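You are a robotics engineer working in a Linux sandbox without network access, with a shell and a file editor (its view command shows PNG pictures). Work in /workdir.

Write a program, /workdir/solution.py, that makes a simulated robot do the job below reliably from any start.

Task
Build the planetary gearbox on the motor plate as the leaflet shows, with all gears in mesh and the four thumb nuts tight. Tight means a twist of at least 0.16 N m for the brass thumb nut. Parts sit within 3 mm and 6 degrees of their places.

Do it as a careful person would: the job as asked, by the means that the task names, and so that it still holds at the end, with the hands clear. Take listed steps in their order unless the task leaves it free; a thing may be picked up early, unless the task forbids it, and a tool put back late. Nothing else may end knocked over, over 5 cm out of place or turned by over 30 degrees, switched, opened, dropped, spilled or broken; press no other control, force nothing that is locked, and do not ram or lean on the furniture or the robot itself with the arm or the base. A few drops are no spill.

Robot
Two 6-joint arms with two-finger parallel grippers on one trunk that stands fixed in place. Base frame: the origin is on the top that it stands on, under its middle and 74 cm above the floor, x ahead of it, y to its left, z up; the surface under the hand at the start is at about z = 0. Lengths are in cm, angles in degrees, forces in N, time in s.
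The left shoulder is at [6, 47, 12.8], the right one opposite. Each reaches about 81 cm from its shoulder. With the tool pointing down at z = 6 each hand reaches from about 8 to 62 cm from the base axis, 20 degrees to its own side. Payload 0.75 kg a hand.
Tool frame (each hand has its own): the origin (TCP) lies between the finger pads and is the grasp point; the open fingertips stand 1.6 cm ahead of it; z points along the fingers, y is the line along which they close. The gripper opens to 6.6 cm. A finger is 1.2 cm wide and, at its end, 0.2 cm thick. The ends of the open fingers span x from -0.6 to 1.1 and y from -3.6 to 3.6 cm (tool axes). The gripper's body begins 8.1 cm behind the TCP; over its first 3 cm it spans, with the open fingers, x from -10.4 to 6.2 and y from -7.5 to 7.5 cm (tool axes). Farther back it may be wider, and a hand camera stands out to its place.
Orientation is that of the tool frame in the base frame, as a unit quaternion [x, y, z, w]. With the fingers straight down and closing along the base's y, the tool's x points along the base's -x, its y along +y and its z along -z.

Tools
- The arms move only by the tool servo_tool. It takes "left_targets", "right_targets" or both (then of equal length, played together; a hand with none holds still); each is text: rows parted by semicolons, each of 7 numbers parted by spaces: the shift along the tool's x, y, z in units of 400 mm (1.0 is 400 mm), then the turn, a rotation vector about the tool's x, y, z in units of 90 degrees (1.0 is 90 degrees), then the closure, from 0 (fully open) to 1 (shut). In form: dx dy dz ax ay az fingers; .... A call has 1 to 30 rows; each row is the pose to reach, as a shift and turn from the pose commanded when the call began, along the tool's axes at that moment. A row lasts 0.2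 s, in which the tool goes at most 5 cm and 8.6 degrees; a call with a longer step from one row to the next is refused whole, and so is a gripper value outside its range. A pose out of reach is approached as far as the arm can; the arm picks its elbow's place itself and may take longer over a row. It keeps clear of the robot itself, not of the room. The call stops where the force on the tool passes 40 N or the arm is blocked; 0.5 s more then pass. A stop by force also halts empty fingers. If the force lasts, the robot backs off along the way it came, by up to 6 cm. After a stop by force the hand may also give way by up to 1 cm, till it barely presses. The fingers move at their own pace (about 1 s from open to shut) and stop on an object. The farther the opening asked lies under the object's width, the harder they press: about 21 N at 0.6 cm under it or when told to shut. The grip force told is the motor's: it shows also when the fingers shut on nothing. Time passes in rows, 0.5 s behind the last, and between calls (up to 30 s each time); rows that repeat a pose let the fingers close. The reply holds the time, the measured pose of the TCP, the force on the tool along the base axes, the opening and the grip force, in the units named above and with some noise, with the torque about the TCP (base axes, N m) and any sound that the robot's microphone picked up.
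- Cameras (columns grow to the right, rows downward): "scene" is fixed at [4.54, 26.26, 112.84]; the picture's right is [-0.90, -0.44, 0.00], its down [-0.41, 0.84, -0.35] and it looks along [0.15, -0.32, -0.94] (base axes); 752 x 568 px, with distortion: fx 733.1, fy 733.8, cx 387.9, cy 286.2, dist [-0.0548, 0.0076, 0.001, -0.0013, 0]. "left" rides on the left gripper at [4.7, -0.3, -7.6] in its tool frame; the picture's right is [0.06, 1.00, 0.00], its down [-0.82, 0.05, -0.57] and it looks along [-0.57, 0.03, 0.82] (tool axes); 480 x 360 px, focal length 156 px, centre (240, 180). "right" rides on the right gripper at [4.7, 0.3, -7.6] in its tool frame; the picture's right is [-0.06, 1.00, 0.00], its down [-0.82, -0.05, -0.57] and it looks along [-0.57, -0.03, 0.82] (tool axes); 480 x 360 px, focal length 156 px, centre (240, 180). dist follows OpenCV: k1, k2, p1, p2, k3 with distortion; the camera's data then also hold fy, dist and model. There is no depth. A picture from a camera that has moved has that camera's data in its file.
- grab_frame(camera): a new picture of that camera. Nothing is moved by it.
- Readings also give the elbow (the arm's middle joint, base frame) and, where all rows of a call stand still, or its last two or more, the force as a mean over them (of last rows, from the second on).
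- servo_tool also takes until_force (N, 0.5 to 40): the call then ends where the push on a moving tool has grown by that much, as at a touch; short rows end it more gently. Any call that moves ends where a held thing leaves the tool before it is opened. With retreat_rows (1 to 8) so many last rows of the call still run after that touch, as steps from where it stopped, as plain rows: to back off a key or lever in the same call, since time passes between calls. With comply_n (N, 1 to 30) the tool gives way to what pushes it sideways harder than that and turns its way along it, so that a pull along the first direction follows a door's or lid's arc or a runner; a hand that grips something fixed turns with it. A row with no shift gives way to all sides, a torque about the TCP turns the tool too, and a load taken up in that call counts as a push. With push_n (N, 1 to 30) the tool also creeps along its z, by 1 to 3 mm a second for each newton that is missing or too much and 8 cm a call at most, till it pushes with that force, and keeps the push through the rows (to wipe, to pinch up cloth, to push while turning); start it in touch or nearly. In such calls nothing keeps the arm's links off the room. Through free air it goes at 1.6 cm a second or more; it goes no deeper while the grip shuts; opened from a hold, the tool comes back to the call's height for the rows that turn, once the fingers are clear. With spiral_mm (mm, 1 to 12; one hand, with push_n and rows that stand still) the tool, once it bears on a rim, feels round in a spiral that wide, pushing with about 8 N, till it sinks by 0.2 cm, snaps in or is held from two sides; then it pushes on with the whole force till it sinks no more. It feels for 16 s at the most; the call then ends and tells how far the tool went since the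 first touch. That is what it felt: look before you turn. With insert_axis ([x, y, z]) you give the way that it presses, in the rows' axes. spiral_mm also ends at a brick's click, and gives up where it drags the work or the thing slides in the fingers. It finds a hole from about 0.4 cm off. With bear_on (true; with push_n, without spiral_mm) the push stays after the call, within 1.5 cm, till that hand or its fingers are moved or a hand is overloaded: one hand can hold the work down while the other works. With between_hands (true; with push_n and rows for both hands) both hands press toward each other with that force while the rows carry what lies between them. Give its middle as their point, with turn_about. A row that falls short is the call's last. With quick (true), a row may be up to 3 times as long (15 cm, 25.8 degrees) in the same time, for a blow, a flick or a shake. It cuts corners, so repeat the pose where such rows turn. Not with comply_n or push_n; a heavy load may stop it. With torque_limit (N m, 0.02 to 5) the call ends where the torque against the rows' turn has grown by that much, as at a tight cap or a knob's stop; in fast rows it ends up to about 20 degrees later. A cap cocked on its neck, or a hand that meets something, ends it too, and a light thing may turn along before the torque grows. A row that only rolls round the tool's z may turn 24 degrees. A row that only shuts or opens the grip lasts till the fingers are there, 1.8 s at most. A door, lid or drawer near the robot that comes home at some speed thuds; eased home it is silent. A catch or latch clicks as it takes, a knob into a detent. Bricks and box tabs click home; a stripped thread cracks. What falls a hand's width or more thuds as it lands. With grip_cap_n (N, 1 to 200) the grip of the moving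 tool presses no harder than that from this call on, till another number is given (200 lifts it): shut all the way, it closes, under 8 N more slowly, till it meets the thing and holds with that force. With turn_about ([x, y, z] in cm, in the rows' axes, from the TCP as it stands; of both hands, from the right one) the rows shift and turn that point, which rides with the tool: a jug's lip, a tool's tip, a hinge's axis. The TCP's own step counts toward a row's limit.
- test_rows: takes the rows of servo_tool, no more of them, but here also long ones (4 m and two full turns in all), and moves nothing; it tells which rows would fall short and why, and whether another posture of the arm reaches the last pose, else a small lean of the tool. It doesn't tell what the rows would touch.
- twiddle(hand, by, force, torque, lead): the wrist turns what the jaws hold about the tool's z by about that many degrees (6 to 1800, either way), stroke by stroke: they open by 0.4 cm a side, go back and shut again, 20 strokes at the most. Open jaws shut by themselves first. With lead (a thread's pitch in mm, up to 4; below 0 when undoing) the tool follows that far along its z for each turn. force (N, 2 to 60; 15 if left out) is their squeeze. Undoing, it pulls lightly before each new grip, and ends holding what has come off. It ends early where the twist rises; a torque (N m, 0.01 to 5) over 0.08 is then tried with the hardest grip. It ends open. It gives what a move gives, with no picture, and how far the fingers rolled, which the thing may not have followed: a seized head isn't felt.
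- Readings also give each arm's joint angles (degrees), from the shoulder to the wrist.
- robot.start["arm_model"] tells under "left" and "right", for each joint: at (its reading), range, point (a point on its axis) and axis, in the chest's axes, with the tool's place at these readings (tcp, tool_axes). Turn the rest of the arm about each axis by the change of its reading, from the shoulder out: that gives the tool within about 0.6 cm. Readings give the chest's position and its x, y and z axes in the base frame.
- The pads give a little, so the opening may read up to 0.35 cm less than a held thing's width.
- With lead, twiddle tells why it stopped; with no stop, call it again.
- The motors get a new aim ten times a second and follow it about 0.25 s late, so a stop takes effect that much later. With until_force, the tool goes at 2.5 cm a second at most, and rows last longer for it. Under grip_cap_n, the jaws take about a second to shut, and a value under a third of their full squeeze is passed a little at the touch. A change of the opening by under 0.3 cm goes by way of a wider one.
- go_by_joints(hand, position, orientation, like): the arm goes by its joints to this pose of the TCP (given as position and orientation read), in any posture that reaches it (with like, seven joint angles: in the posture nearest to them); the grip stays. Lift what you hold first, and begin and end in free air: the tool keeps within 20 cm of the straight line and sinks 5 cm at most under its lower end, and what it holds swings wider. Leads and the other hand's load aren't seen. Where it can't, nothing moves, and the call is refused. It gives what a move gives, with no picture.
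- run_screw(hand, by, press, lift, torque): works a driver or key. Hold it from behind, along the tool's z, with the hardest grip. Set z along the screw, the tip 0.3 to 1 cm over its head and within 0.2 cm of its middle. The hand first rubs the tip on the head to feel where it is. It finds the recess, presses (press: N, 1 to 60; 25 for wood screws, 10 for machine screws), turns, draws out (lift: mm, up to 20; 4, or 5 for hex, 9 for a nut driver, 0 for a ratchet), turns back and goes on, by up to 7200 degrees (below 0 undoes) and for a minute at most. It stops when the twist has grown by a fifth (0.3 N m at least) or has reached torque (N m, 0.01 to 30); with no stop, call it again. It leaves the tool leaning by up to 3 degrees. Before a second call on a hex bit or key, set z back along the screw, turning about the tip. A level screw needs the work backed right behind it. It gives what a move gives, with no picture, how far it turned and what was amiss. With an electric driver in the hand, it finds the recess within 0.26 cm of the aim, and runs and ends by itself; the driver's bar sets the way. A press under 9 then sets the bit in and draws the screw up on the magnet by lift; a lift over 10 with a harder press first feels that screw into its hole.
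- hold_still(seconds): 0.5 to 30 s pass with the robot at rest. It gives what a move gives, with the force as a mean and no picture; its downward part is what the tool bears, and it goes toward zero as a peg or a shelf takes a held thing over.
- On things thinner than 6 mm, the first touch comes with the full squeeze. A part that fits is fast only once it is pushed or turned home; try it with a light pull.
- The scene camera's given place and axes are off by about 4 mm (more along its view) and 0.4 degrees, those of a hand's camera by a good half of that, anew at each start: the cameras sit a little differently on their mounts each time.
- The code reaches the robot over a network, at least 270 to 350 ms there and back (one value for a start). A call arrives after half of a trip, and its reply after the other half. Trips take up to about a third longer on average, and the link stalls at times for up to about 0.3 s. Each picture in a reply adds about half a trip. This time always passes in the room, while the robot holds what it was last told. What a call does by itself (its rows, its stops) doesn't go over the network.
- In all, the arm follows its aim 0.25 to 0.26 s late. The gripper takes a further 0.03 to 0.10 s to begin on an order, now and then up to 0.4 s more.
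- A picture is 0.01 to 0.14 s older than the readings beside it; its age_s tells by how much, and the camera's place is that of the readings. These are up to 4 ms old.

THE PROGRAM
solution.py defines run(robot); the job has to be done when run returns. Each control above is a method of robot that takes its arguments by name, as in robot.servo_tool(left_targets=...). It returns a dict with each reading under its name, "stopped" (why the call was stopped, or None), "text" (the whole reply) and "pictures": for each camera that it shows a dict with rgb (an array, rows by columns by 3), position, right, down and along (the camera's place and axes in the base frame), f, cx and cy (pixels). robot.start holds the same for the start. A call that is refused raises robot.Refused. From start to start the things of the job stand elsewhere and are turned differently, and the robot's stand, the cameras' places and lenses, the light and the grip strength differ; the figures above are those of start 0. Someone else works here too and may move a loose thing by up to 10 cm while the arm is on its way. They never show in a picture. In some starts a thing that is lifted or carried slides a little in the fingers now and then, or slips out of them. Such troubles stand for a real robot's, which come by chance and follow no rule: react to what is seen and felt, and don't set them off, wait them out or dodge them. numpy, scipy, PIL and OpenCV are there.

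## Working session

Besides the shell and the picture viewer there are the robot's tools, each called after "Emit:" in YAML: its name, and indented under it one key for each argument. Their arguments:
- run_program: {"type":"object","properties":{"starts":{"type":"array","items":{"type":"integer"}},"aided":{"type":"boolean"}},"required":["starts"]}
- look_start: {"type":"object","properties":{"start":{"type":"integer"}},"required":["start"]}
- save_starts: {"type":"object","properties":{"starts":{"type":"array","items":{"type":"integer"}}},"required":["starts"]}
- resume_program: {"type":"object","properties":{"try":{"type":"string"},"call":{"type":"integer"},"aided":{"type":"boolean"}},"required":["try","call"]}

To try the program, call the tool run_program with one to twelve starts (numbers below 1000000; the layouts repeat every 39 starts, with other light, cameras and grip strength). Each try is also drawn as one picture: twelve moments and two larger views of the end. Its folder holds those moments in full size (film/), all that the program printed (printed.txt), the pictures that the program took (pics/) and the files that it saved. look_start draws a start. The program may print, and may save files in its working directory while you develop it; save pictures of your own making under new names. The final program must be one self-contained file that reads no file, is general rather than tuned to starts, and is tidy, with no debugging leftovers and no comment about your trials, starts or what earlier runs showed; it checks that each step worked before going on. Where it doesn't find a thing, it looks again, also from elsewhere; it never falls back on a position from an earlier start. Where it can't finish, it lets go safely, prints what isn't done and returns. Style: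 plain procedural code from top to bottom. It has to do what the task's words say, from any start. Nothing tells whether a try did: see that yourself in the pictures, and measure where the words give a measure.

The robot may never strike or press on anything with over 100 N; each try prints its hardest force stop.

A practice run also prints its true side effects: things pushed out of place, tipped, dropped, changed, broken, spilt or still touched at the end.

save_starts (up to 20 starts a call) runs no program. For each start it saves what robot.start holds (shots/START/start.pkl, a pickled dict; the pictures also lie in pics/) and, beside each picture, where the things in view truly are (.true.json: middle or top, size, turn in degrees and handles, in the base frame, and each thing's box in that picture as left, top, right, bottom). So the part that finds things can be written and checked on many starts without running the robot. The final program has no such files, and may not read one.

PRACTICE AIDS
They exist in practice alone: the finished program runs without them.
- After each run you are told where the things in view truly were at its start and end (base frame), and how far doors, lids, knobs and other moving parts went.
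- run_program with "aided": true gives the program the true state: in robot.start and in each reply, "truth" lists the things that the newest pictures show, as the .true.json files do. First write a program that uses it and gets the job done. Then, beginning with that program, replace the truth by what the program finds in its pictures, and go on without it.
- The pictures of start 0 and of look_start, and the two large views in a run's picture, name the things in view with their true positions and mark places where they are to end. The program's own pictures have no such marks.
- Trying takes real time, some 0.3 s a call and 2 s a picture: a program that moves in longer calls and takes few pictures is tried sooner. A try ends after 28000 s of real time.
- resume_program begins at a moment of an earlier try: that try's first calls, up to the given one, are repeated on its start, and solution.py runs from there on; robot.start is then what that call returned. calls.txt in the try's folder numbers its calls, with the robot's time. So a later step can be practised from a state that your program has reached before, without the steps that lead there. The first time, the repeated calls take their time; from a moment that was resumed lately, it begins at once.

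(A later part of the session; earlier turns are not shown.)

Emit:
run_program:
  starts: [57,73,81,87,71,100,101,102,103,104,105,106]
  aided: true

```text
start 57: the program ran to its end; ended at 460 s after 231 calls; force stops 0; side effects: none; picture: runs/035_start57/film.png
truly, at the start (base frame, cm): sun gear middle [41.6, 5.8, 1.7], turned 1.0 degrees; planet bearing middle [19.5, -11.3, 0.6], turned 52.0 degrees; planet gear middle [17.9, -18.4, 1.2], turned 63.0 degrees; pin spacer middle [31.3, -20.7, 1.3], turned -137.0 degrees; planet bearing middle [6.7, -5.1, 0.6], turned -37.0 degrees; planet gear middle [16.8, 3.0, 1.2], turned 25.0 degrees; pin spacer middle [37.6, -24.1, 1.3], turned 113.0 degrees; planet bearing middle [14.8, -26.7, 0.6], turned -96.0 degrees; planet gear middle [42.6, -1.8, 1.2], turned 26.0 degrees; pin spacer middle [4.8, -9.3, 1.3], turned 120.0 degrees; planet bearing middle [30.8, -13.6, 0.6], turned -28.0 degrees; planet gear middle [41.0, -11.2, 1.2], turned -73.0 degrees; pin spacer middle [33.6, -30.5, 1.3], turned 144.0 degrees; ring gear middle [26.7, 21.8, 1.2], turned -151.0 degrees; cross brace middle [41.6, 48.3, 0.5], turned -162.0 degrees; brass thumb nut middle [12.8, 12.4, 0.9], turned 58.0 degrees
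truly, at the end (base frame, cm): sun gear middle [28.7, 0.9, 7.2], turned 8.0 degrees; planet bearing middle [19.5, -11.3, 0.6], turned 52.0 degrees; planet gear middle [17.9, -18.4, 1.2], turned 63.0 degrees; pin spacer middle [31.3, -20.7, 1.3], turned -137.0 degrees; planet bearing middle [6.7, -5.1, 0.6], turned -37.0 degrees; planet gear middle [16.8, 3.0, 1.2], turned 25.0 degrees; pin spacer middle [37.6, -24.1, 1.3], turned 113.0 degrees; planet bearing middle [14.8, -26.7, 0.6], turned -96.0 degrees; planet gear middle [42.6, -1.8, 1.2], turned 26.0 degrees; pin spacer middle [4.8, -9.3, 1.3], turned 120.0 degrees; planet bearing middle [30.8, -13.6, 0.6], turned -28.0 degrees; planet gear middle [41.0, -11.2, 1.2], turned -73.0 degrees; pin spacer middle [33.6, -30.5, 1.3], turned 144.0 degrees; ring gear middle [26.7, 21.8, 1.2], turned -151.0 degrees; cross brace middle [41.6, 48.3, 0.5], turned -162.0 degrees; brass thumb nut middle [12.8, 12.4, 0.9], turned 58.0 degrees
Not fitted: 1 sun, 4 bearing, 4 planet, 1 ring, 4 spacer, 1 brace, 4 nut

start 73: the simulator could not run this start; take another

start 81: the program ran to its end; ended at 1673 s after 735 calls; force stops 1, the hardest at 40 N; side effects: none; picture: runs/035_start81/film.png
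truly, at the start (base frame, cm): sun gear middle [14.5, -9.7, 1.7], turned 154.0 degrees; planet bearing middle [23.4, -40.4, 0.6], turned 128.0 degrees; planet gear middle [19.2, 19.0, 1.2], turned -21.0 degrees; pin spacer middle [21.2, -11.0, 1.3], turned -40.0 degrees; planet bearing middle [57.9, -24.2, 0.6], turned 146.0 degrees; planet gear middle [10.1, 5.3, 1.2], turned -61.0 degrees; pin spacer middle [34.0, -23.1, 1.3], turned 74.0 degrees; planet bearing middle [23.9, -22.4, 0.6], turned -38.0 degrees; planet gear middle [-0.3, -19.2, 1.2], turned 115.0 degrees; pin spacer middle [38.9, -20.9, 1.3], turned -151.0 degrees; planet bearing middle [42.9, -25.0, 0.6], turned 166.0 degrees; planet gear middle [31.7, -16.0, 1.2], turned 92.0 degrees; pin spacer middle [6.7, -21.0, 1.3], turned -4.0 degrees; ring gear middle [24.1, 33.5, 1.2], turned 0.0 degrees; cross brace middle [41.0, 0.1, 0.5], turned -12.0 degrees; brass thumb nut middle [7.1, 33.9, 0.9], turned 50.0 degrees
truly, at the end (base frame, cm): sun gear middle [28.5, 5.0, 7.6], turned 157.0 degrees; planet gear middle [31.1, 2.4, 7.1], turned -10.0 degrees; planet gear middle [31.1, 7.7, 7.1], turned 1.0 degrees; planet gear middle [25.8, 7.7, 7.1], turned 129.0 degrees; pin spacer middle [31.2, 7.6, 8.4], turned -133.0 degrees; planet gear middle [25.8, 2.4, 7.1], turned 78.0 degrees; ring gear middle [28.5, 5.1, 7.0], turned -36.0 degrees; cross brace middle [28.5, 5.0, 10.2], turned -45.0 degrees; brass thumb nut middle [25.8, 2.3, 11.5], turned 143.0 degrees; brass thumb nut middle [25.8, 7.7, 11.5], turned 174.0 degrees; brass thumb nut middle [31.2, 7.7, 11.5], turned 163.0 degrees; brass thumb nut middle [31.2, 2.3, 11.5], turned 124.0 degrees; clamp nut middle [22.0, -49.0, 8.4], turned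 -90.0 degrees; fan guard middle [22.0, -57.0, 6.2], turned -90.0 degrees; cooling fan middle [22.0, -57.0, 5.9], turned -90.0 degrees; fan deck middle [22.0, -57.0, 4.8], turned -90.0 degrees
truly, parts that move: teal kit box right side turns from 90 (shut) to 0 (open) degrees: 0 at the start, 0 to 0 on the way, 0 at the end; teal kit box lid turns from 90 (shut) to 0 (open) degrees: -0 at the start, -0 to -0 on the way, -0 at the end; teal kit box right lid wing turns from 90 (shut) to 0 (open) degrees: 0 at the start, 0 to 0 on the way, 0 at the end; teal kit box right back ear turns from 90 (shut) to 0 (open) degrees: 0 at the start, 0 to 0 on the way, 0 at the end; teal kit box lid flap turns from 90 (shut) to 0 (open) degrees: 0 at the start, 0 to 0 on the way, 0 at the end
The gearbox is built and its four nuts are tight.

start 87: the program ran to its end; ended at 1429 s after 614 calls; force stops 0; side effects: none; picture: runs/035_start87/film.png
truly, at the start (base frame, cm): sun gear middle [47.4, -8.3, 1.7], turned -10.0 degrees; planet bearing middle [22.6, -7.7, 0.6], turned 107.0 degrees; planet gear middle [16.4, -12.1, 1.2], turned 117.0 degrees; pin spacer middle [37.5, -24.2, 1.3], turned 135.0 degrees; planet bearing middle [36.6, -38.6, 0.6], turned -54.0 degrees; planet gear middle [5.6, -20.5, 1.2], turned -110.0 degrees; pin spacer middle [15.8, 3.7, 1.3], turned -3.0 degrees; planet bearing middle [47.2, 1.7, 0.6], turned 178.0 degrees; planet gear middle [42.7, -16.2, 1.2], turned -89.0 degrees; pin spacer middle [41.6, -27.0, 1.3], turned 115.0 degrees; planet bearing middle [26.8, -17.0, 0.6], turned 98.0 degrees; planet gear middle [22.5, -29.5, 1.2], turned 122.0 degrees; pin spacer middle [33.4, -14.3, 1.3], turned -68.0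 degrees; ring gear middle [17.4, 21.2, 1.2], turned 167.0 degrees; cross brace middle [42.6, 21.6, 0.5], turned -97.0 degrees; brass thumb nut middle [14.8, 37.0, 0.9], turned -46.0 degrees
truly, at the end (base frame, cm): sun gear middle [33.5, 0.0, 7.6], turned -106.0 degrees; planet gear middle [30.9, 2.6, 7.1], turned 145.0 degrees; planet gear middle [36.1, -2.6, 7.1], turned 147.0 degrees; planet gear middle [36.1, 2.7, 7.1], turned -84.0 degrees; planet gear middle [30.9, -2.6, 7.1], turned 134.0 degrees; ring gear middle [33.5, 0.1, 7.0], turned 158.0 degrees; cross brace middle [33.5, 0.0, 10.2], turned -135.0 degrees; brass thumb nut middle [36.2, -2.6, 11.5], turned -73.0 degrees; brass thumb nut middle [36.2, 2.7, 11.5], turned 111.0 degrees; brass thumb nut middle [30.8, -2.6, 11.5], turned -46.0 degrees; brass thumb nut middle [30.8, 2.7, 11.5], turned -107.0 degrees; clamp nut middle [27.0, -54.0, 8.4], turned -90.0 degrees; fan guard middle [27.0, -62.0, 6.2], turned -90.0 degrees; cooling fan middle [27.0, -62.0, 5.9], turned -90.0 degrees; burnt stepper driver middle [23.5, -44.5, 1.2], turned -76.0 degrees; fan deck middle [27.0, -62.0, 4.8], turned -90.0 degrees
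The gearbox is built and its four nuts are tight.

start 71: the simulator could not run this start; take another

start 100: the program ran to its end; ended at 1432 s after 637 calls; force stops 0; side effects: none; picture: runs/035_start100/film.png
truly, at the start (base frame, cm): sun gear middle [50.8, -4.5, 1.7], turned -57.0 degrees; planet bearing middle [49.2, -12.3, 0.6], turned -172.0 degrees; planet gear middle [21.4, 10.2, 1.2], turned 98.0 degrees; pin spacer middle [15.4, 5.5, 1.3], turned -146.0 degrees; planet bearing middle [33.2, -11.6, 0.6], turned 113.0 degrees; planet gear middle [42.6, -1.8, 1.2], turned 71.0 degrees; pin spacer middle [33.8, -6.8, 1.3], turned -136.0 degrees; planet bearing middle [40.8, -8.5, 0.6], turned 48.0 degrees; planet gear middle [40.3, -23.7, 1.2], turned 72.0 degrees; planet bearing middle [15.0, 11.2, 0.6], turned 136.0 degrees; planet gear middle [34.8, 1.0, 1.2], turned 106.0 degrees; pin spacer middle [24.3, -7.7, 1.3], turned 143.0 degrees; ring gear middle [11.6, 28.5, 1.2], turned 148.0 degrees; cross brace middle [34.4, 37.5, 0.5], turned 15.0 degrees; brass thumb nut middle [16.5, 56.7, 0.9], turned -37.0 degrees; brass thumb nut middle [25.3, 45.5, 0.9], turned -117.0 degrees
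truly, at the end (base frame, cm): sun gear middle [33.5, 20.0, 7.6], turned -74.0 degrees; planet gear middle [36.1, 17.4, 7.1], turned 143.0 degrees; planet gear middle [36.1, 22.6, 7.1], turned -5.0 degrees; pin spacer middle [30.8, 17.4, 8.4], turned -114.0 degrees; planet gear middle [30.8, 17.4, 7.1], turned 72.0 degrees; planet gear middle [30.8, 22.7, 7.1], turned 104.0 degrees; pin spacer middle [36.1, 22.7, 8.4], turned 168.0 degrees; ring gear middle [33.4, 20.1, 7.0], turned -158.0 degrees; cross brace middle [33.5, 20.0, 10.2], turned -45.0 degrees; brass thumb nut middle [30.8, 17.4, 11.5], turned -127.0 degrees; brass thumb nut middle [30.8, 22.7, 11.5], turned -142.0 degrees; brass thumb nut middle [36.1, 22.7, 11.5], turned -159.0 degrees; brass thumb nut middle [36.1, 17.4, 11.5], turned 45.0 degrees; clamp nut middle [27.0, -50.0, 8.4], turned -90.0 degrees; fan guard middle [27.0, -42.0, 6.2], turned -90.0 degrees; cooling fan middle [27.0, -42.0, 5.9], turned -90.0 degrees
The gearbox is built and its four nuts are tight.

start 101: the program ran to its end; ended at 1469 s after 657 calls; force stops 0; side effects: none; picture: runs/035_start101/film.png
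truly, at the start (base frame, cm): sun gear middle [30.9, -17.4, 1.7], turned -70.0 degrees; planet bearing middle [42.0, -5.2, 0.6], turned 127.0 degrees; planet gear middle [21.6, 24.7, 1.2], turned 128.0 degrees; pin spacer middle [11.9, 0.6, 1.3], turned -111.0 degrees; planet bearing middle [21.5, -8.4, 0.6], turned -18.0 degrees; planet gear middle [18.7, 10.6, 1.2], turned 37.0 degrees; pin spacer middle [54.6, -8.6, 1.3], turned 178.0 degrees; planet bearing middle [30.4, -5.0, 0.6], turned -47.0 degrees; planet gear middle [36.2, -1.5, 1.2], turned 93.0 degrees; pin spacer middle [36.1, 5.2, 1.3], turned 173.0 degrees; planet bearing middle [45.5, 15.3, 0.6], turned 72.0 degrees; planet gear middle [60.8, -12.2, 1.2], turned -19.0 degrees; pin spacer middle [54.9, -2.3, 1.3], turned -48.0 degrees; ring gear middle [34.1, 44.9, 1.2], turned -86.0 degrees; cross brace middle [28.9, 59.9, 0.5], turned -2.0 degrees; brass thumb nut middle [48.8, 54.2, 0.9], turned -152.0 degrees
truly, at the end (base frame, cm): sun gear middle [33.5, 20.0, 7.6], turned 26.0 degrees; planet gear middle [36.1, 22.7, 7.1], turned -51.0 degrees; planet gear middle [36.1, 17.4, 7.1], turned 56.0 degrees; planet gear middle [30.8, 22.7, 7.1], turned 98.0 degrees; pin spacer middle [30.9, 17.4, 8.4], turned -178.0 degrees; planet gear middle [30.8, 17.4, 7.1], turned 66.0 degrees; ring gear middle [33.4, 20.1, 7.0], turned -101.0 degrees; cross brace middle [33.5, 20.0, 10.2], turned -45.0 degrees; brass thumb nut middle [30.8, 17.3, 11.5], turned 158.0 degrees; brass thumb nut middle [36.2, 22.7, 11.5], turned -73.0 degrees; brass thumb nut middle [30.8, 22.7, 11.5], turned -106.0 degrees; brass thumb nut middle [36.2, 17.3, 11.5], turned 99.0 degrees; clamp nut middle [27.0, -50.0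, 8.4], turned -90.0 degrees; fan guard middle [27.0, -42.0, 6.2], turned -90.0 degrees; cooling fan middle [27.0, -42.0, 5.9], turned -90.0 degrees; fan deck middle [27.0, -42.0, 4.8], turned -90.0 degrees
The gearbox is built and its four nuts are tight.

start 102: the program ran to its end; ended at 1458 s after 626 calls; force stops 0; side effects: none; picture: runs/035_start102/film.png
truly, at the start (base frame, cm): sun gear middle [46.4, 6.2, 1.7], turned -123.0 degrees; planet bearing middle [48.1, -16.4, 0.6], turned 150.0 degrees; planet gear middle [28.2, -18.8, 1.2], turned -63.0 degrees; pin spacer middle [41.6, -36.5, 1.3], turned 77.0 degrees; planet bearing middle [40.6, -17.2, 0.6], turned 135.0 degrees; planet gear middle [17.5, 3.7, 1.2], turned 37.0 degrees; pin spacer middle [41.0, -26.3, 1.3], turned 68.0 degrees; planet bearing middle [46.9, -8.9, 0.6], turned 27.0 degrees; planet gear middle [30.5, -32.5, 1.2], turned -109.0 degrees; pin spacer middle [51.3, -25.4, 1.3], turned 160.0 degrees; planet gear middle [19.5, -8.6, 1.2], turned 24.0 degrees; pin spacer middle [61.5, -28.5, 1.3], turned 68.0 degrees; ring gear middle [25.6, 21.3, 1.2], turned -64.0 degrees; cross brace middle [29.6, 37.4, 0.5], turned -2.0 degrees; brass thumb nut middle [46.2, 28.1, 0.9], turned 18.0 degrees; brass thumb nut middle [44.0, 20.7, 0.9], turned -161.0 degrees
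truly, at the end (base frame, cm): sun gear middle [33.5, 0.0, 7.6], turned -112.0 degrees; planet gear middle [30.9, -2.6, 7.1], turned -79.0 degrees; pin spacer middle [36.1, -2.7, 8.4], turned 126.0 degrees; planet gear middle [30.9, 2.6, 7.1], turned 70.0 degrees; pin spacer middle [30.8, -2.7, 8.4], turned 96.0 degrees; planet gear middle [36.2, 2.6, 7.1], turned -104.0 degrees; pin spacer middle [30.9, 2.6, 8.4], turned -121.0 degrees; planet gear middle [36.0, -2.6, 7.1], turned 88.0 degrees; ring gear middle [33.5, -0.1, 7.0], turned -82.0 degrees; cross brace middle [33.5, 0.0, 10.2], turned -45.0 degrees; brass thumb nut middle [36.2, -2.7, 11.5], turned -28.0 degrees; brass thumb nut middle [30.8, 2.7, 11.5], turned 178.0 degrees; brass thumb nut middle [30.8, -2.7, 11.5], turned 155.0 degrees; brass thumb nut middle [36.2, 2.7, 11.5], turned -19.0 degrees; clamp nut middle [27.0, -54.0, 8.4], turned -90.0 degrees; fan guard middle [27.0, -62.0, 6.2], turned -90.0 degrees
The gearbox is built and its four nuts are tight.

start 103: the program ran to its end; ended at 1382 s after 626 calls; force stops 0; side effects: none; picture: runs/035_start103/film.png
truly, at the start (base frame, cm): sun gear middle [66.6, -27.2, 1.7], turned -92.0 degrees; planet bearing middle [42.0, -46.2, 0.6], turned 83.0 degrees; planet gear middle [20.8, 0.9, 1.2], turned 96.0 degrees; pin spacer middle [27.3, -20.8, 1.3], turned -174.0 degrees; planet bearing middle [19.6, -37.1, 0.6], turned 175.0 degrees; planet gear middle [21.1, -30.4, 1.2], turned 28.0 degrees; pin spacer middle [19.7, -15.8, 1.3], turned -10.0 degrees; planet bearing middle [39.9, -40.9, 0.6], turned 66.0 degrees; planet gear middle [39.1, -22.3, 1.2], turned 43.0 degrees; pin spacer middle [33.5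, -31.1, 1.3], turned 17.0 degrees; planet bearing middle [12.4, -36.1, 0.6], turned 85.0 degrees; planet gear middle [32.2, -46.9, 1.2], turned -38.0 degrees; pin spacer middle [47.3, -29.0, 1.3], turned -62.0 degrees; ring gear middle [18.0, 13.7, 1.2], turned -170.0 degrees; cross brace middle [50.3, 28.8, 0.5], turned -12.0 degrees; brass thumb nut middle [46.1, 9.3, 0.9], turned -59.0 degrees
truly, at the end (base frame, cm): sun gear middle [33.5, -5.0, 7.6], turned 119.0 degrees; planet gear middle [36.1, -7.6, 7.1], turned -144.0 degrees; planet gear middle [30.9, -7.6, 7.1], turned 26.0 degrees; planet gear middle [36.1, -2.4, 7.1], turned 45.0 degrees; planet gear middle [30.9, -2.4, 7.1], turned 35.0 degrees; ring gear middle [33.5, -5.0, 7.0], turned -102.0 degrees; cross brace middle [33.5, -5.0, 10.2], turned -45.0 degrees; brass thumb nut middle [30.8, -2.3, 11.5], turned -71.0 degrees; brass thumb nut middle [36.2, -2.3, 11.5], turned -71.0 degrees; brass thumb nut middle [30.8, -7.7, 11.5], turned -170.0 degrees; brass thumb nut middle [36.2, -7.7, 11.5], turned -16.0 degrees; clamp nut middle [27.0, -59.0, 8.4], turned -90.0 degrees; burnt stepper driver middle [23.5, -49.5, 1.2], turned -76.0 degrees; gear motor middle [23.5, 49.0, 0.9], turned -70.0 degrees; fan guard middle [27.0, -67.0, 6.2], turned -90.0 degrees; cooling fan middle [27.0, -67.0, 5.9], turned -90.0 degrees
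The gearbox is built and its four nuts are tight.

start 104: the program ran to its end; ended at 1882 s after 847 calls; force stops 0; side effects: none; picture: runs/035_start104/film.png
truly, at the start (base frame, cm): sun gear middle [45.6, -4.6, 1.7], turned 69.0 degrees; planet bearing middle [16.9, -7.1, 0.6], turned -102.0 degrees; planet gear middle [22.1, -32.3, 1.2], turned -65.0 degrees; pin spacer middle [48.6, -42.9, 1.3], turned 26.0 degrees; planet bearing middle [23.7, -46.2, 0.6], turned -129.0 degrees; planet gear middle [39.2, -38.8, 1.2], turned -104.0 degrees; pin spacer middle [17.6, -24.3, 1.3], turned 137.0 degrees; planet bearing middle [25.6, -41.0, 0.6], turned 84.0 degrees; planet gear middle [15.4, -0.7, 1.2], turned 66.0 degrees; pin spacer middle [14.6, -28.7, 1.3], turned -132.0 degrees; planet bearing middle [41.2, -24.4, 0.6], turned 28.0 degrees; planet gear middle [31.7, -25.1, 1.2], turned -168.0 degrees; pin spacer middle [24.3, -23.8, 1.3], turned 166.0 degrees; ring gear middle [32.0, 12.0, 1.2], turned -56.0 degrees; cross brace middle [56.6, 20.8, 0.5], turned 79.0 degrees; brass thumb nut middle [13.7, 28.5, 0.9], turned 107.0 degrees
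truly, at the end (base frame, cm): sun gear middle [33.5, -10.0, 7.6], turned 74.0 degrees; planet gear middle [30.8, -7.4, 7.1], turned 26.0 degrees; planet gear middle [30.8, -12.6, 7.1], turned -86.0 degrees; planet gear middle [36.1, -12.6, 7.1], turned -113.0 degrees; planet gear middle [36.0, -7.3, 7.1], turned -163.0 degrees; ring gear middle [33.4, -9.9, 7.0], turned 38.0 degrees; cross brace middle [33.5, -10.0, 10.2], turned -135.0 degrees; brass thumb nut middle [36.2, -7.3, 11.5], turned 90.0 degrees; brass thumb nut middle [36.2, -12.7, 11.5], turned 80.0 degrees; brass thumb nut middle [30.8, -7.3, 11.5], turned -134.0 degrees; brass thumb nut middle [30.8, -12.7, 11.5], turned 25.0 degrees; clamp nut middle [27.0, -64.0, 8.4], turned -90.0 degrees; burnt stepper driver middle [23.5, -54.5, 1.2], turned -76.0 degrees; gear motor middle [23.5, 44.0, 0.9], turned -70.0 degrees; teal kit box right back ear middle [22.0, 53.6, 0.2], turned to 0.0 degrees (shut 90.0, open 0.0); teal kit box right lid wing middle [30.7, 54.6, 0.2], turned to 0.0 degrees (shut 90.0, open 0.0)
truly, parts that move: teal kit box right back ear turns from 90 (shut) to 0 (open) degrees: 0 at the start, 0 to 0 on the way, 0 at the end; teal kit box right lid wing turns from 90 (shut) to 0 (open) degrees: 0 at the start, 0 to 0 on the way, 0 at the end
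The gearbox is built and its four nuts are tight.

start 105: the program ran to its end; ended at 1391 s after 622 calls; force stops 0; side effects: none; picture: runs/035_start105/film.png
truly, at the start (base frame, cm): sun gear middle [45.7, -0.6, 1.7], turned -19.0 degrees; planet bearing middle [27.2, -19.7, 0.6], turned -55.0 degrees; planet gear middle [38.9, -17.4, 1.2], turned -90.0 degrees; pin spacer middle [23.1, 1.9, 1.3], turned -68.0 degrees; planet bearing middle [45.0, 8.9, 0.6], turned 103.0 degrees; planet gear middle [18.5, 9.3, 1.2], turned -84.0 degrees; pin spacer middle [18.1, 0.4, 1.3], turned -64.0 degrees; planet bearing middle [15.7, -35.5, 0.6], turned -26.0 degrees; planet gear middle [9.2, -16.8, 1.2], turned 172.0 degrees; pin spacer middle [1.2, -15.2, 1.3], turned 107.0 degrees; planet bearing middle [50.3, 18.1, 0.6], turned -9.0 degrees; planet gear middle [41.4, -27.1, 1.2], turned 71.0 degrees; pin spacer middle [17.4, -19.2, 1.3], turned 67.0 degrees; ring gear middle [22.7, 23.5, 1.2], turned 29.0 degrees; cross brace middle [40.7, 23.6, 0.5], turned 125.0 degrees; brass thumb nut middle [53.2, 35.0, 0.9], turned -96.0 degrees
truly, at the end (base frame, cm): sun gear middle [33.5, 5.0, 7.6], turned 65.0 degrees; planet gear middle [30.8, 2.4, 7.1], turned -99.0 degrees; planet gear middle [30.8, 7.6, 7.1], turned -69.0 degrees; planet gear middle [36.1, 2.4, 7.1], turned 169.0 degrees; planet gear middle [36.1, 7.7, 7.1], turned 40.0 degrees; ring gear middle [33.4, 5.0, 7.0], turned 9.0 degrees; cross brace middle [33.5, 5.0, 10.2], turned 45.0 degrees; brass thumb nut middle [36.2, 7.7, 11.5], turned -119.0 degrees; brass thumb nut middle [30.8, 2.3, 11.5], turned -131.0 degrees; brass thumb nut middle [30.8, 7.7, 11.5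], turned -151.0 degrees; brass thumb nut middle [36.2, 2.3, 11.5], turned 123.0 degrees; clamp nut middle [27.0, -49.0, 8.4], turned -90.0 degrees; fan guard middle [27.0, -57.0, 6.2], turned -90.0 degrees; cooling fan middle [27.0, -57.0, 5.9], turned -90.0 degrees; fan deck middle [27.0, -57.0, 4.8], turned -90.0 degrees; clamp nut middle [27.0, -65.0, 8.4], turned -90.0 degrees
The gearbox is built and its four nuts are tight.

start 106: the simulator could not run this start; take another
```

```bash
cd /workdir && ls && cat tools/sm.sh && tools/sm.sh 035 150 30 2>&1 | head -150
```

```text
__pycache__
cal2.pkl
exp
final.sh
kin.pkl
kin2.pkl
loc20.pkl
loc28.pkl
loc33.pkl
mk.sh
mv.pkl
pics
plates.pkl
rests.pkl
runs
seq28.pkl
shots
sight.pkl
solution.py
src
src_028
src_033
start0
tools
view
#!/bin/bash
# short summary of a batch
for d in /workdir/runs/$1_*; do echo "== $(basename $d) $(grep -c seated $d/trace.txt) seated, $(grep ' t ' $d/trace.txt | tail -1) $(tail -1 $d/printed.txt | cut -c1-80)"; grep -E "LOST|NOT |SURVEY|Error|!! |RETRY|ASIDE|CAUGHT|SLID" $d/trace.txt | sed 's/servo_tool//; s/the commanded pose is now the measured one//' | cut -c1-${2:-130} | head -${3:-7}; done
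== 035_start100 19 seated,  586 t 1290.6 The gearbox is built and its four nuts are tight.
 200    CAUGHT 3.36
== 035_start101 19 seated,  599 t 1322.2 The gearbox is built and its four nuts are tight.
 224    CAUGHT 3.31
 335    NOT THERE
== 035_start102 20 seated,  566 t 1290.6 The gearbox is built and its four nuts are tight.
 270    RETRY ring False None 0.8924955687452352
== 035_start103 19 seated,  567 t 1221.4 The gearbox is built and its four nuts are tight.
== 035_start104 19 seated,  791 t 1729.9 The gearbox is built and its four nuts are tight.
 170 !!  stopped in row 9 (right hand): the held thing left the tool;  {}
 170 LOST planet [ 29.45 -17.14  16.15] 0.0
 207    CAUGHT 3.34
 214    NOT THERE
 223    NOT THERE
 253    NOT THERE
 261 SURVEY
 308    NOT THERE
 320    NOT THERE
 329    NOT THERE
 336 SURVEY
 430    NOT HELD 1.34
== 035_start105 19 seated,  563 t 1230.0 The gearbox is built and its four nuts are tight.
== 035_start106 0 seated,  
== 035_start57 1 seated,  231 t 459.5 Not fitted: 1 sun, 4 bearing, 4 planet, 1 ring, 4 spacer, 1 brace, 4 nut
  85 !!  stopped in row 10 (left hand): the held thing left the tool;  {}
  89    RETRY sun False None 0.17
  92 LOST sun [29.12  4.64  9.2 ] 0.48
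 101 SURVEY
 145 SURVEY
 188 SURVEY
== 035_start71 0 seated,   82 t 147.4 
== 035_start73 0 seated,  
== 035_start81 19 seated,  680 t 1521.3 The gearbox is built and its four nuts are tight.
 513 !!  stopped in row 7 (left hand): the force on the tool passed its limit at 40 N (the readings are from after the stop);  {}
 557 SURVEY
 604    NOT THERE
 613    NOT THERE
 620 SURVEY
 672 !!  None {'left hand out of reach, approached as far as the arm can': 'row 15 (row 15: joint 5 at its end (1 is at the shoulder); short by 0.5 cm
 674 !!  None {'left hand out of reach, approached as far as the arm can': 'row 1 (row 1: joint 5 at its end (1 is at the shoulder); short by 2.6 cm a
== 035_start87 19 seated,  553 t 1257.3 The gearbox is built and its four nuts are tight.
 110    NOT THERE
```

```bash
cd /workdir && wc -l src/*.py && cat src/a_base.py src/b_move.py
```

```text
  192 src/a_base.py
  177 src/b_move.py
  177 src/c_sight.py
  129 src/d_parts.py
   44 src/devlib.py
  210 src/e_survey.py
  216 src/f_plan.py
  103 src/g_start.py
  407 src/h_job.py
   46 src/z_dev.py
 1701 total
"""Builds the planetary gearbox on the motor plate. Lengths are in cm, angles in radians."""
import cv2
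import numpy as np
from scipy.spatial.transform import Rotation

HANDS = ('left', 'right')
DEG = np.pi / 180
UP = np.array([0.0, 0.0, 1.0])

# The arm and its gripper.
UPPER_ARM, FOREARM, WRIST_TO_TCP, ELBOW_BEND = 30.59, 30.0, 19.973, 11.31 * DEG
FOOT_RADIUS, FOOT_TOP = 11.3, 8.9  # the robot keeps its hands out of this space round each arm's foot
FULL_OPENING = 6.6
TIP = 1.58
FINGER_EDGES = np.array([[[0.788, 0.117, 1.819], [1.899, 2.462, -3.686]],
                         [[-2.987, 0.795, -6.238], [-0.311, 0.054, 1.041]]])
FINGER_CORNERS = np.array([[0.86, 0.0, 1.6], [-0.15, 0.0, 1.6], [0.86, 0.22, 1.6], [2.0, 2.5, -3.8],
                           [1.9, 0.6, -3.8], [-2.8, 0.7, -5.6], [-2.4, 0.9, -7.0], [-2.4, 2.5, -7.0]])
FINGER_BOSS = np.array([[2.05 + 0.95 * np.cos(a), y, -5.0 + 0.95 * np.sin(a)]
                        for a in np.arange(8) * np.pi / 4 for y in (0.7, 2.6)]
                       + [[x, y, z] for x, z in ((2.0, -6.8), (-2.4, -7.0), (-2.6, -5.6)) for y in (0.8, 2.6)])

# The motor plate on its board; the pins' top is measured from the plate.
PLATE_HALF, PLATE_THICK, PLATE_TOP, BOARD_HALF = 7.46, 0.47, 5.75, (7.8, 9.6)
ORBIT, PIN_TOP, TOOTH_TOP = 3.75, 5.66, 1.2

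# The parts, in the leaflet's order. profile: radii and heights; filled: the share of its outline that has its colour;
# grip: the fingertips' height, the place along the pads, the width; entry and seat: heights of its foot over the plate;
# rests: the tilts, in degrees, in which it may lie after a fall.
PARTS = {
    'sun': dict(count=1, height=3.3, profile=[(1.7, 0), (1.7, 1.2), (0.94, 3.3)], filled=(0.3, 2),
                grip=(1.8, 0.3, 1.9), entry=2.25, seat=0.17, teeth=12, pitch_radius=1.5),
    'bearing': dict(count=4, height=1.1, profile=[(1.1, 0), (1.1, 1.1)], filled=(0.2, 2),
                    grip=(0.2, 0.3, 2.2), entry=PIN_TOP, seat=0.22),
    'planet': dict(count=4, height=2.3, profile=[(2.45, 0), (2.45, 1.2), (1.48, 2.3)], filled=(0.3, 2),
                   grip=(1.42, 0.3, 3.0), entry=1.35, seat=0.22, teeth=18, pitch_radius=2.25),
    'ring': dict(count=1, height=2.4, profile=[(7.15, 0), (7.15, 2.4)], filled=(0.1, 0.7),
                 grip=(1.62, 0.3, 0.85), entry=1.35, seat=0.0, teeth=48, pitch_radius=6.0),
    'spacer': dict(count=4, height=2.6, profile=[(0.65, 0), (0.65, 2.6)], filled=(0.3, 2),
                   grip=(1.5, 0.3, 1.3), entry=PIN_TOP, seat=1.32, rests=(90,)),
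    'brace': dict(count=1, height=1.0, profile=[(4.3, 0), (4.3, 1.0)], filled=(0.2, 0.8),
                  grip=(0.2, 0.35, 3.45), entry=PIN_TOP, seat=3.9),
    'nut': dict(count=4, height=1.7, profile=[(0.8, 0), (1.2, 0.72), (1.2, 1.7)], filled=(0.2, 2),
                grip=(0.7, 0.1, 2.35), entry=PIN_TOP, seat=4.92, rests=(57, 90, 180))}
RING_WALL = 6.72

ARM = {hand: {} for hand in HANDS}
JOB = {}


# ---------------------------------------------------------------- geometry

def rot_y(angle):
    c, s = np.cos(angle), np.sin(angle)
    return np.array([[c, 0, s], [0, 1, 0], [-s, 0, c]])


def rot_z(angle):
    c, s = np.cos(angle), np.sin(angle)
    return np.array([[c, -s, 0], [s, c, 0], [0, 0, 1]])


def pose(rotation, position):
    out = np.eye(4)
    out[:3, :3], out[:3, 3] = rotation, position
    return out


def invert(frame):
    return pose(frame[:3, :3].T, -frame[:3, :3].T @ frame[:3, 3])


def apply(frame, points):
    return np.asarray(points, float) @ frame[:3, :3].T + frame[:3, 3]


def twist(six):
    """The pose given by a rotation vector and a shift."""
    return pose(cv2.Rodrigues(np.array(six[:3], float))[0], six[3:])


def untwist(frame):
    m = frame[:3, :3]
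    axis = np.array([m[2, 1] - m[1, 2], m[0, 2] - m[2, 0], m[1, 0] - m[0, 1]]) / 2
    sine = np.sqrt(axis @ axis) + 1e-12
    return np.concatenate([axis * np.arctan2(sine, (m.trace() - 1) / 2) / sine, frame[:3, 3]])


def wrap(angle, period=2 * np.pi):
    return (angle + period / 2) % period - period / 2


def polar(radius, angle, z=0.0):
    return np.stack(np.broadcast_arrays(radius * np.cos(angle), radius * np.sin(angle), z), -1)


def facing(yaw, lean=0.0):
    """Fingers down, the camera looking toward yaw, the fingertips swung ahead by lean."""
    return rot_z(yaw) @ rot_y(np.pi - lean)


def solve(residuals, x, rounds):
    """Gauss-Newton steps; gives the solution and its information matrix."""
    for _ in range(rounds):
        r = residuals(x)
        slopes = np.stack([(residuals(x + step) - r) / 1e-5 for step in np.eye(len(x)) * 1e-5], 1)
        information = slopes.T @ slopes
        x = x - np.linalg.solve(information, slopes.T @ r)
    return x, information


# ---------------------------------------------------------------- the arm's model

def forward(hand, q):
    base = rot_z(q[0])
    forearm = base @ rot_y(q[1] + q[2])
    tool = forearm @ rot_z(q[3]) @ rot_y(q[4]) @ rot_z(q[5])
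    elbow = ARM[hand]['shoulder'] + UPPER_ARM * base @ rot_y(q[1] + ELBOW_BEND)[:, 2]
    return pose(tool, elbow + FOREARM * forearm[:, 2] + WRIST_TO_TCP * tool[:, 2])


def inverse(hand, tool):
    """Joint angles with the elbow up; a pose out of reach gives the stretched arm."""
    wrist = tool[:3, 3] - WRIST_TO_TCP * tool[:3, 2] - ARM[hand]['shoulder']
    span = np.clip(np.linalg.norm(wrist), 1, UPPER_ARM + FOREARM - 1e-6)
    heading, slope = np.arctan2(wrist[1], wrist[0]), np.arctan2(np.hypot(*wrist[:2]), wrist[2])
    upper = slope - np.arccos((UPPER_ARM ** 2 + span ** 2 - FOREARM ** 2) / (2 * UPPER_ARM * span)) - ELBOW_BEND
    fore = slope + np.arccos((FOREARM ** 2 + span ** 2 - UPPER_ARM ** 2) / (2 * FOREARM * span))
    m = (rot_z(heading) @ rot_y(fore)).T @ tool[:3, :3]
    return np.array([heading, upper, fore - upper, np.arctan2(m[1, 2], m[0, 2]),
                     np.arccos(np.clip(m[2, 2], -1, 1)), np.arctan2(m[2, 1], -m[2, 0])])


# An arm's errors: six joint offsets, four sags under weight, the stand's tilt and shift, the camera's seat.
ERROR_SPREAD = np.r_[[2.5 * DEG] * 6, [0.2 * DEG] * 4, [0.3 * DEG] * 2, [0.15] * 2, [0.15 * DEG] * 3, [0.06] * 3]


def joint_errors(q, errors):
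    upper, fore = np.sin(q[1] + ELBOW_BEND), np.sin(q[1] + q[2])
    roll = -fore * np.sin(q[3]) * np.sin(q[4])
    pitch = fore * np.cos(q[3]) * np.cos(q[4]) + np.cos(q[1] + q[2]) * np.sin(q[4])
    return errors[:6] + np.r_[0, errors[6:10] * [upper + 0.6 * fore, fore, roll, pitch], 0]


def stand(hand, errors):
    tilt, shoulder = twist(np.r_[errors[10:12], 0, errors[12:14], 0]), ARM[hand]['shoulder']
    tilt[:3, 3] += shoulder - tilt[:3, :3] @ shoulder
    return tilt


def true_tool(hand, q, errors=None):
    """Where the tool really is when its joints read q."""
    errors = ARM[hand]['errors'] if errors is None else errors
    return stand(hand, errors) @ forward(hand, q + joint_errors(q, errors))


def joints_for(hand, tool):
    """The joint readings at which the tool really has this pose."""
    errors = ARM[hand]['errors']
    q = inverse(hand, invert(stand(hand, errors)) @ tool)
    return q - joint_errors(q - errors[:6], errors)


def camera_mount(hand, errors=None):
    errors = ARM[hand]['errors'] if errors is None else errors
    return ARM[hand]['mount'] @ twist(errors[14:])


def read_pose(reply, hand):
    return pose(Rotation.from_quat(reply[hand + '_orientation']).as_matrix(), reply[hand + '_position'])


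def given_camera(picture):
    axes = np.stack([picture['right'], picture['down'], picture['along']], 1)
    return pose(Rotation.from_matrix(axes).as_matrix(), picture['position'])


def set_up(robot):
    JOB.update(robot=robot, sightings=[], plate=None, wood={}, parts=[], built=[], placers=[], lost=[], room=None,
               busy=None, surveys=0)
    for hand, arm in ARM.items():
        side = -1 if hand == 'left' else 1
        arm['shoulder'] = np.add(robot.start['arm_model'][hand]['point'][1], robot.start['chest position'])
        arm['errors'] = np.zeros(len(ERROR_SPREAD))
        arm['drawn mount'] = pose(rot_z(side * 3.45 * DEG), 0) @ pose(rot_y(-35 * DEG) @ rot_z(90 * DEG), [4.708, 0, -7.6])
        arm['mount'] = arm['drawn mount']
        arm['command'] = read_pose(robot.start, hand)
        arm['q'] = inverse(hand, arm['command'])
        arm['closure'], arm['held'], arm['sure'] = 0.0, None, False
        arm['width'] = robot.start[hand + '_grip_width']
        arm['camera shift'] = (given_camera(robot.start['pictures'][hand]) - arm['command'] @ arm['mount'])[:3, 3] * [1, 1, 0]


# ---------------------------------------------------------------- moving the arms

LONGEST_SPAN = 60.0


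def tool_now(hand):
    return true_tool(hand, ARM[hand]['q'])


def shifted(frame, shift):
    return pose(frame[:3, :3], frame[:3, 3] + shift)


def take_readings(reply):
    for hand, arm in ARM.items():
        tool = read_pose(reply, hand)
        arm['q'], arm['width'] = inverse(hand, tool), reply[hand + '_grip_width']
        arm['twist'] = -tool[:3, 2] @ reply[hand + '_wrist_torque']


def send(hand, steps, **options):
    """One call of the servo with rows of turn and shift; gives why the robot stopped short, or None."""
    arm = ARM[hand]
    rows = ';'.join(' '.join('%.6f' % value for value in (*step[3:] / 40, *step[:3] / (90 * DEG), arm['closure']))
                    for step in steps)
    reply = JOB['robot'].servo_tool(**{hand + '_targets': rows}, **options)
    take_readings(reply)
    stop = reply['stopped'] or next((key for key in reply if 'out of reach' in key), None)
    if stop:
        guess_command(hand)
    else:
        arm['command'] = arm['command'] @ twist(steps[-1])
    return stop


def play(hand, joint_rows):
    """Sends rows of commanded joint angles as tool poses; False if the robot stopped short."""
    commands = [ARM[hand]['command']]
    for q in joint_rows:
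        start = commands[-1]
        step = untwist(invert(start) @ forward(hand, q))
        count = int(max(np.linalg.norm(step[:3]) / (8.3 * DEG), np.linalg.norm(step[3:]) / 4.8)) + 1
        commands += [start @ twist(step * (k + 1) / count) for k in range(count)]
    return not any(send(hand, [untwist(invert(ARM[hand]['command']) @ command) for command in commands[first:first + 20]])
                   for first in range(1, len(commands), 20))


def roll(hand, angle, pace, **options):
    """Turns the last joint alone to this angle; gives why it stopped short, or None."""
    by = angle - inverse(hand, ARM[hand]['command'])[5]
    return send(hand, np.linspace(0, [0, 0, by, 0, 0, 0], int(abs(by) / pace) + 2)[1:], **options)


def friction_lag(q, way):
    """How far weight and friction hold each joint from its command; way is 1 or -1 as it turns, 0 at rest."""
    load = np.sin(q[1] + ELBOW_BEND) + 0.95 * np.sin(q[1] + q[2])
    return (np.array([0, 0.79 * load, 0.3, 0, 0.05, 0]) - way * np.array([0.15, 0.54 * load, 0.45, 0.15, 0.25, 0.2])) * DEG


def guess_command(hand):
    """After a stop, the pose that the arm was last told is known only from where it rests."""
    arm = ARM[hand]
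    arm['command'], arm['sure'] = forward(hand, arm['q'] - friction_lag(arm['q'], 0)), False


def know_command(hand):
    """Commands the pose that the arm has, so that later rows start from a known pose."""
    arm = ARM[hand]
    if not arm['sure']:
        guess_command(hand)
        try:
            take_readings(JOB['robot'].go_by_joints(hand=hand, position=list(arm['command'][:3, 3]),
                                                    orientation=list(Rotation.from_matrix(arm['command'][:3, :3]).as_quat())))
        except JOB['robot'].Refused:
            return
        arm['sure'] = True


def follow(hand, path):
    """Takes the joints through these readings, leading each one by what its friction holds back."""
    last, rows = ARM[hand]['q'], []
    for q in path:
        rows.append(q - friction_lag(q, np.clip((q - last) / (0.05 * DEG), -1, 1)))
        last = q
    return play(hand, rows + rows[-1:])


def glide(hand, goal, step=1.0):
    """Moves the tool in a straight line to a pose nearby."""
    start = tool_now(hand)
    way = untwist(invert(start) @ goal)
    count = int(max(np.linalg.norm(way[3:]) / step, np.linalg.norm(way[:3]) / (6 * DEG))) + 1
    return follow(hand, [joints_for(hand, start @ twist(way * (k + 1) / count)) for k in range(count)])


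def fine_joints(hand, point):
    """Joint turns per cm of shift of a point of the tool, by the waist, the shoulder and the wrist's pitch alone."""
    q = ARM[hand]['q']
    slopes = np.stack([apply(true_tool(hand, q + np.eye(6)[k] * 1e-4), point) - apply(true_tool(hand, q), point)
                       for k in (0, 1, 4)], 1) / 1e-4
    return np.eye(6)[:, [0, 1, 4]] @ np.linalg.inv(slopes)


def work_in(hand, point, goal, stir, wiggle=0.0, rows=14):
    """Lowers a point of the tool to a place below it by the shoulder alone, stirring and twisting more and more on the way."""
    q, slopes = ARM[hand]['q'], fine_joints(hand, point)
    miss, commands = goal - apply(tool_now(hand), point), []
    for k in range(1, rows + 1):
        share = min(k / 10, 1)
        aim = q + slopes @ (miss * [1, 1, share] + polar(stir * share * (k < rows), k * 2 * np.pi / 5))
        aim[5] += wiggle * k / rows * (k < rows) * np.sin(k * 2 * np.pi / 7)
        commands.append(aim - friction_lag(aim, np.array([0, 1, 0, 0, 0, 0])))
    return play(hand, commands)


def rest_at(hand, q):
    """Lets the arm come to rest at these joint readings, with its last joint as it is."""
    q = np.r_[q[:5], ARM[hand]['q'][5]]
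    play(hand, [q - friction_lag(q, 0)] * 3)


def want_opening(hand, opening):
    ARM[hand]['closure'] = float(np.clip(1 - opening / FULL_OPENING, 0, 1))


def set_opening(hand, opening):
    want_opening(hand, opening)
    return play(hand, [inverse(hand, ARM[hand]['command'])] * 3)


def holds(hand):
    held = ARM[hand]['held']
    return held is not None and -0.45 < ARM[hand]['width'] - PARTS[held['kind']]['grip'][2] < 0.35


def stance(hand, tool):
    """A pose as heading and distance from the shoulder, height, yaw from that heading, and lean."""
    x, y = tool[:2, 3] - ARM[hand]['shoulder'][:2]
    heading, yaw = np.arctan2(y, x), np.arctan2(-tool[0, 1], tool[1, 1])
    return np.array([heading, np.hypot(x, y), tool[2, 3], wrap(yaw - heading), np.arctan2(-tool[2, 0], -tool[2, 2])])


def stance_pose(hand, values):
    heading, distance, z, yaw, lean = values
    return pose(facing(heading + yaw, lean), ARM[hand]['shoulder'] * [1, 1, 0] + polar(distance, heading, z))


def span(hand, tool):
    """How far the wrist has to be from the shoulder."""
    return np.linalg.norm(tool[:3, 3] - WRIST_TO_TCP * tool[:3, 2] - ARM[hand]['shoulder'])


def within_reach(hand, tool):
    """This pose, drawn toward the shoulder as far as the arm needs it."""
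    wrist = tool[:3, 3] - WRIST_TO_TCP * tool[:3, 2] - ARM[hand]['shoulder']
    share = np.sqrt(max((LONGEST_SPAN + 0.1) ** 2 - wrist[2] ** 2, 1)) / np.hypot(*wrist[:2])
    return shifted(tool, wrist * [1, 1, 0] * min(share - 1, 0))


def route(hand, start, goal, height, farthest):
    """Up to a height, round the shoulder no farther out than given, and down."""
    ends = [stance(hand, start), stance(hand, goal)]
    raised = [np.r_[end[:2], max(end[2], height), end[3:]] for end in ends]
    drawn_in = [np.r_[end[0], min(end[1], farthest), end[2:]] for end in raised]
    corners, path = [ends[0], raised[0], *drawn_in, raised[1], ends[1]], []
    for a, b in zip(corners, corners[1:]):
        change = abs(b - a)
        count = int(np.ceil(max(np.hypot(change[0] * max(a[1], b[1]), np.hypot(change[1], change[2])) / 3.5,
                                np.hypot((b - a)[[0, 3]].sum(), change[4]) / (7.5 * DEG))))
        path += [stance_pose(hand, values) for values in np.linspace(a, b, count + 1)[1:]]
    return [within_reach(hand, tool) for tool in path[:-1] + [goal]]


def look(hand):
    return make_view(hand, JOB['robot'].grab_frame(camera=hand)['pictures'][hand])
```

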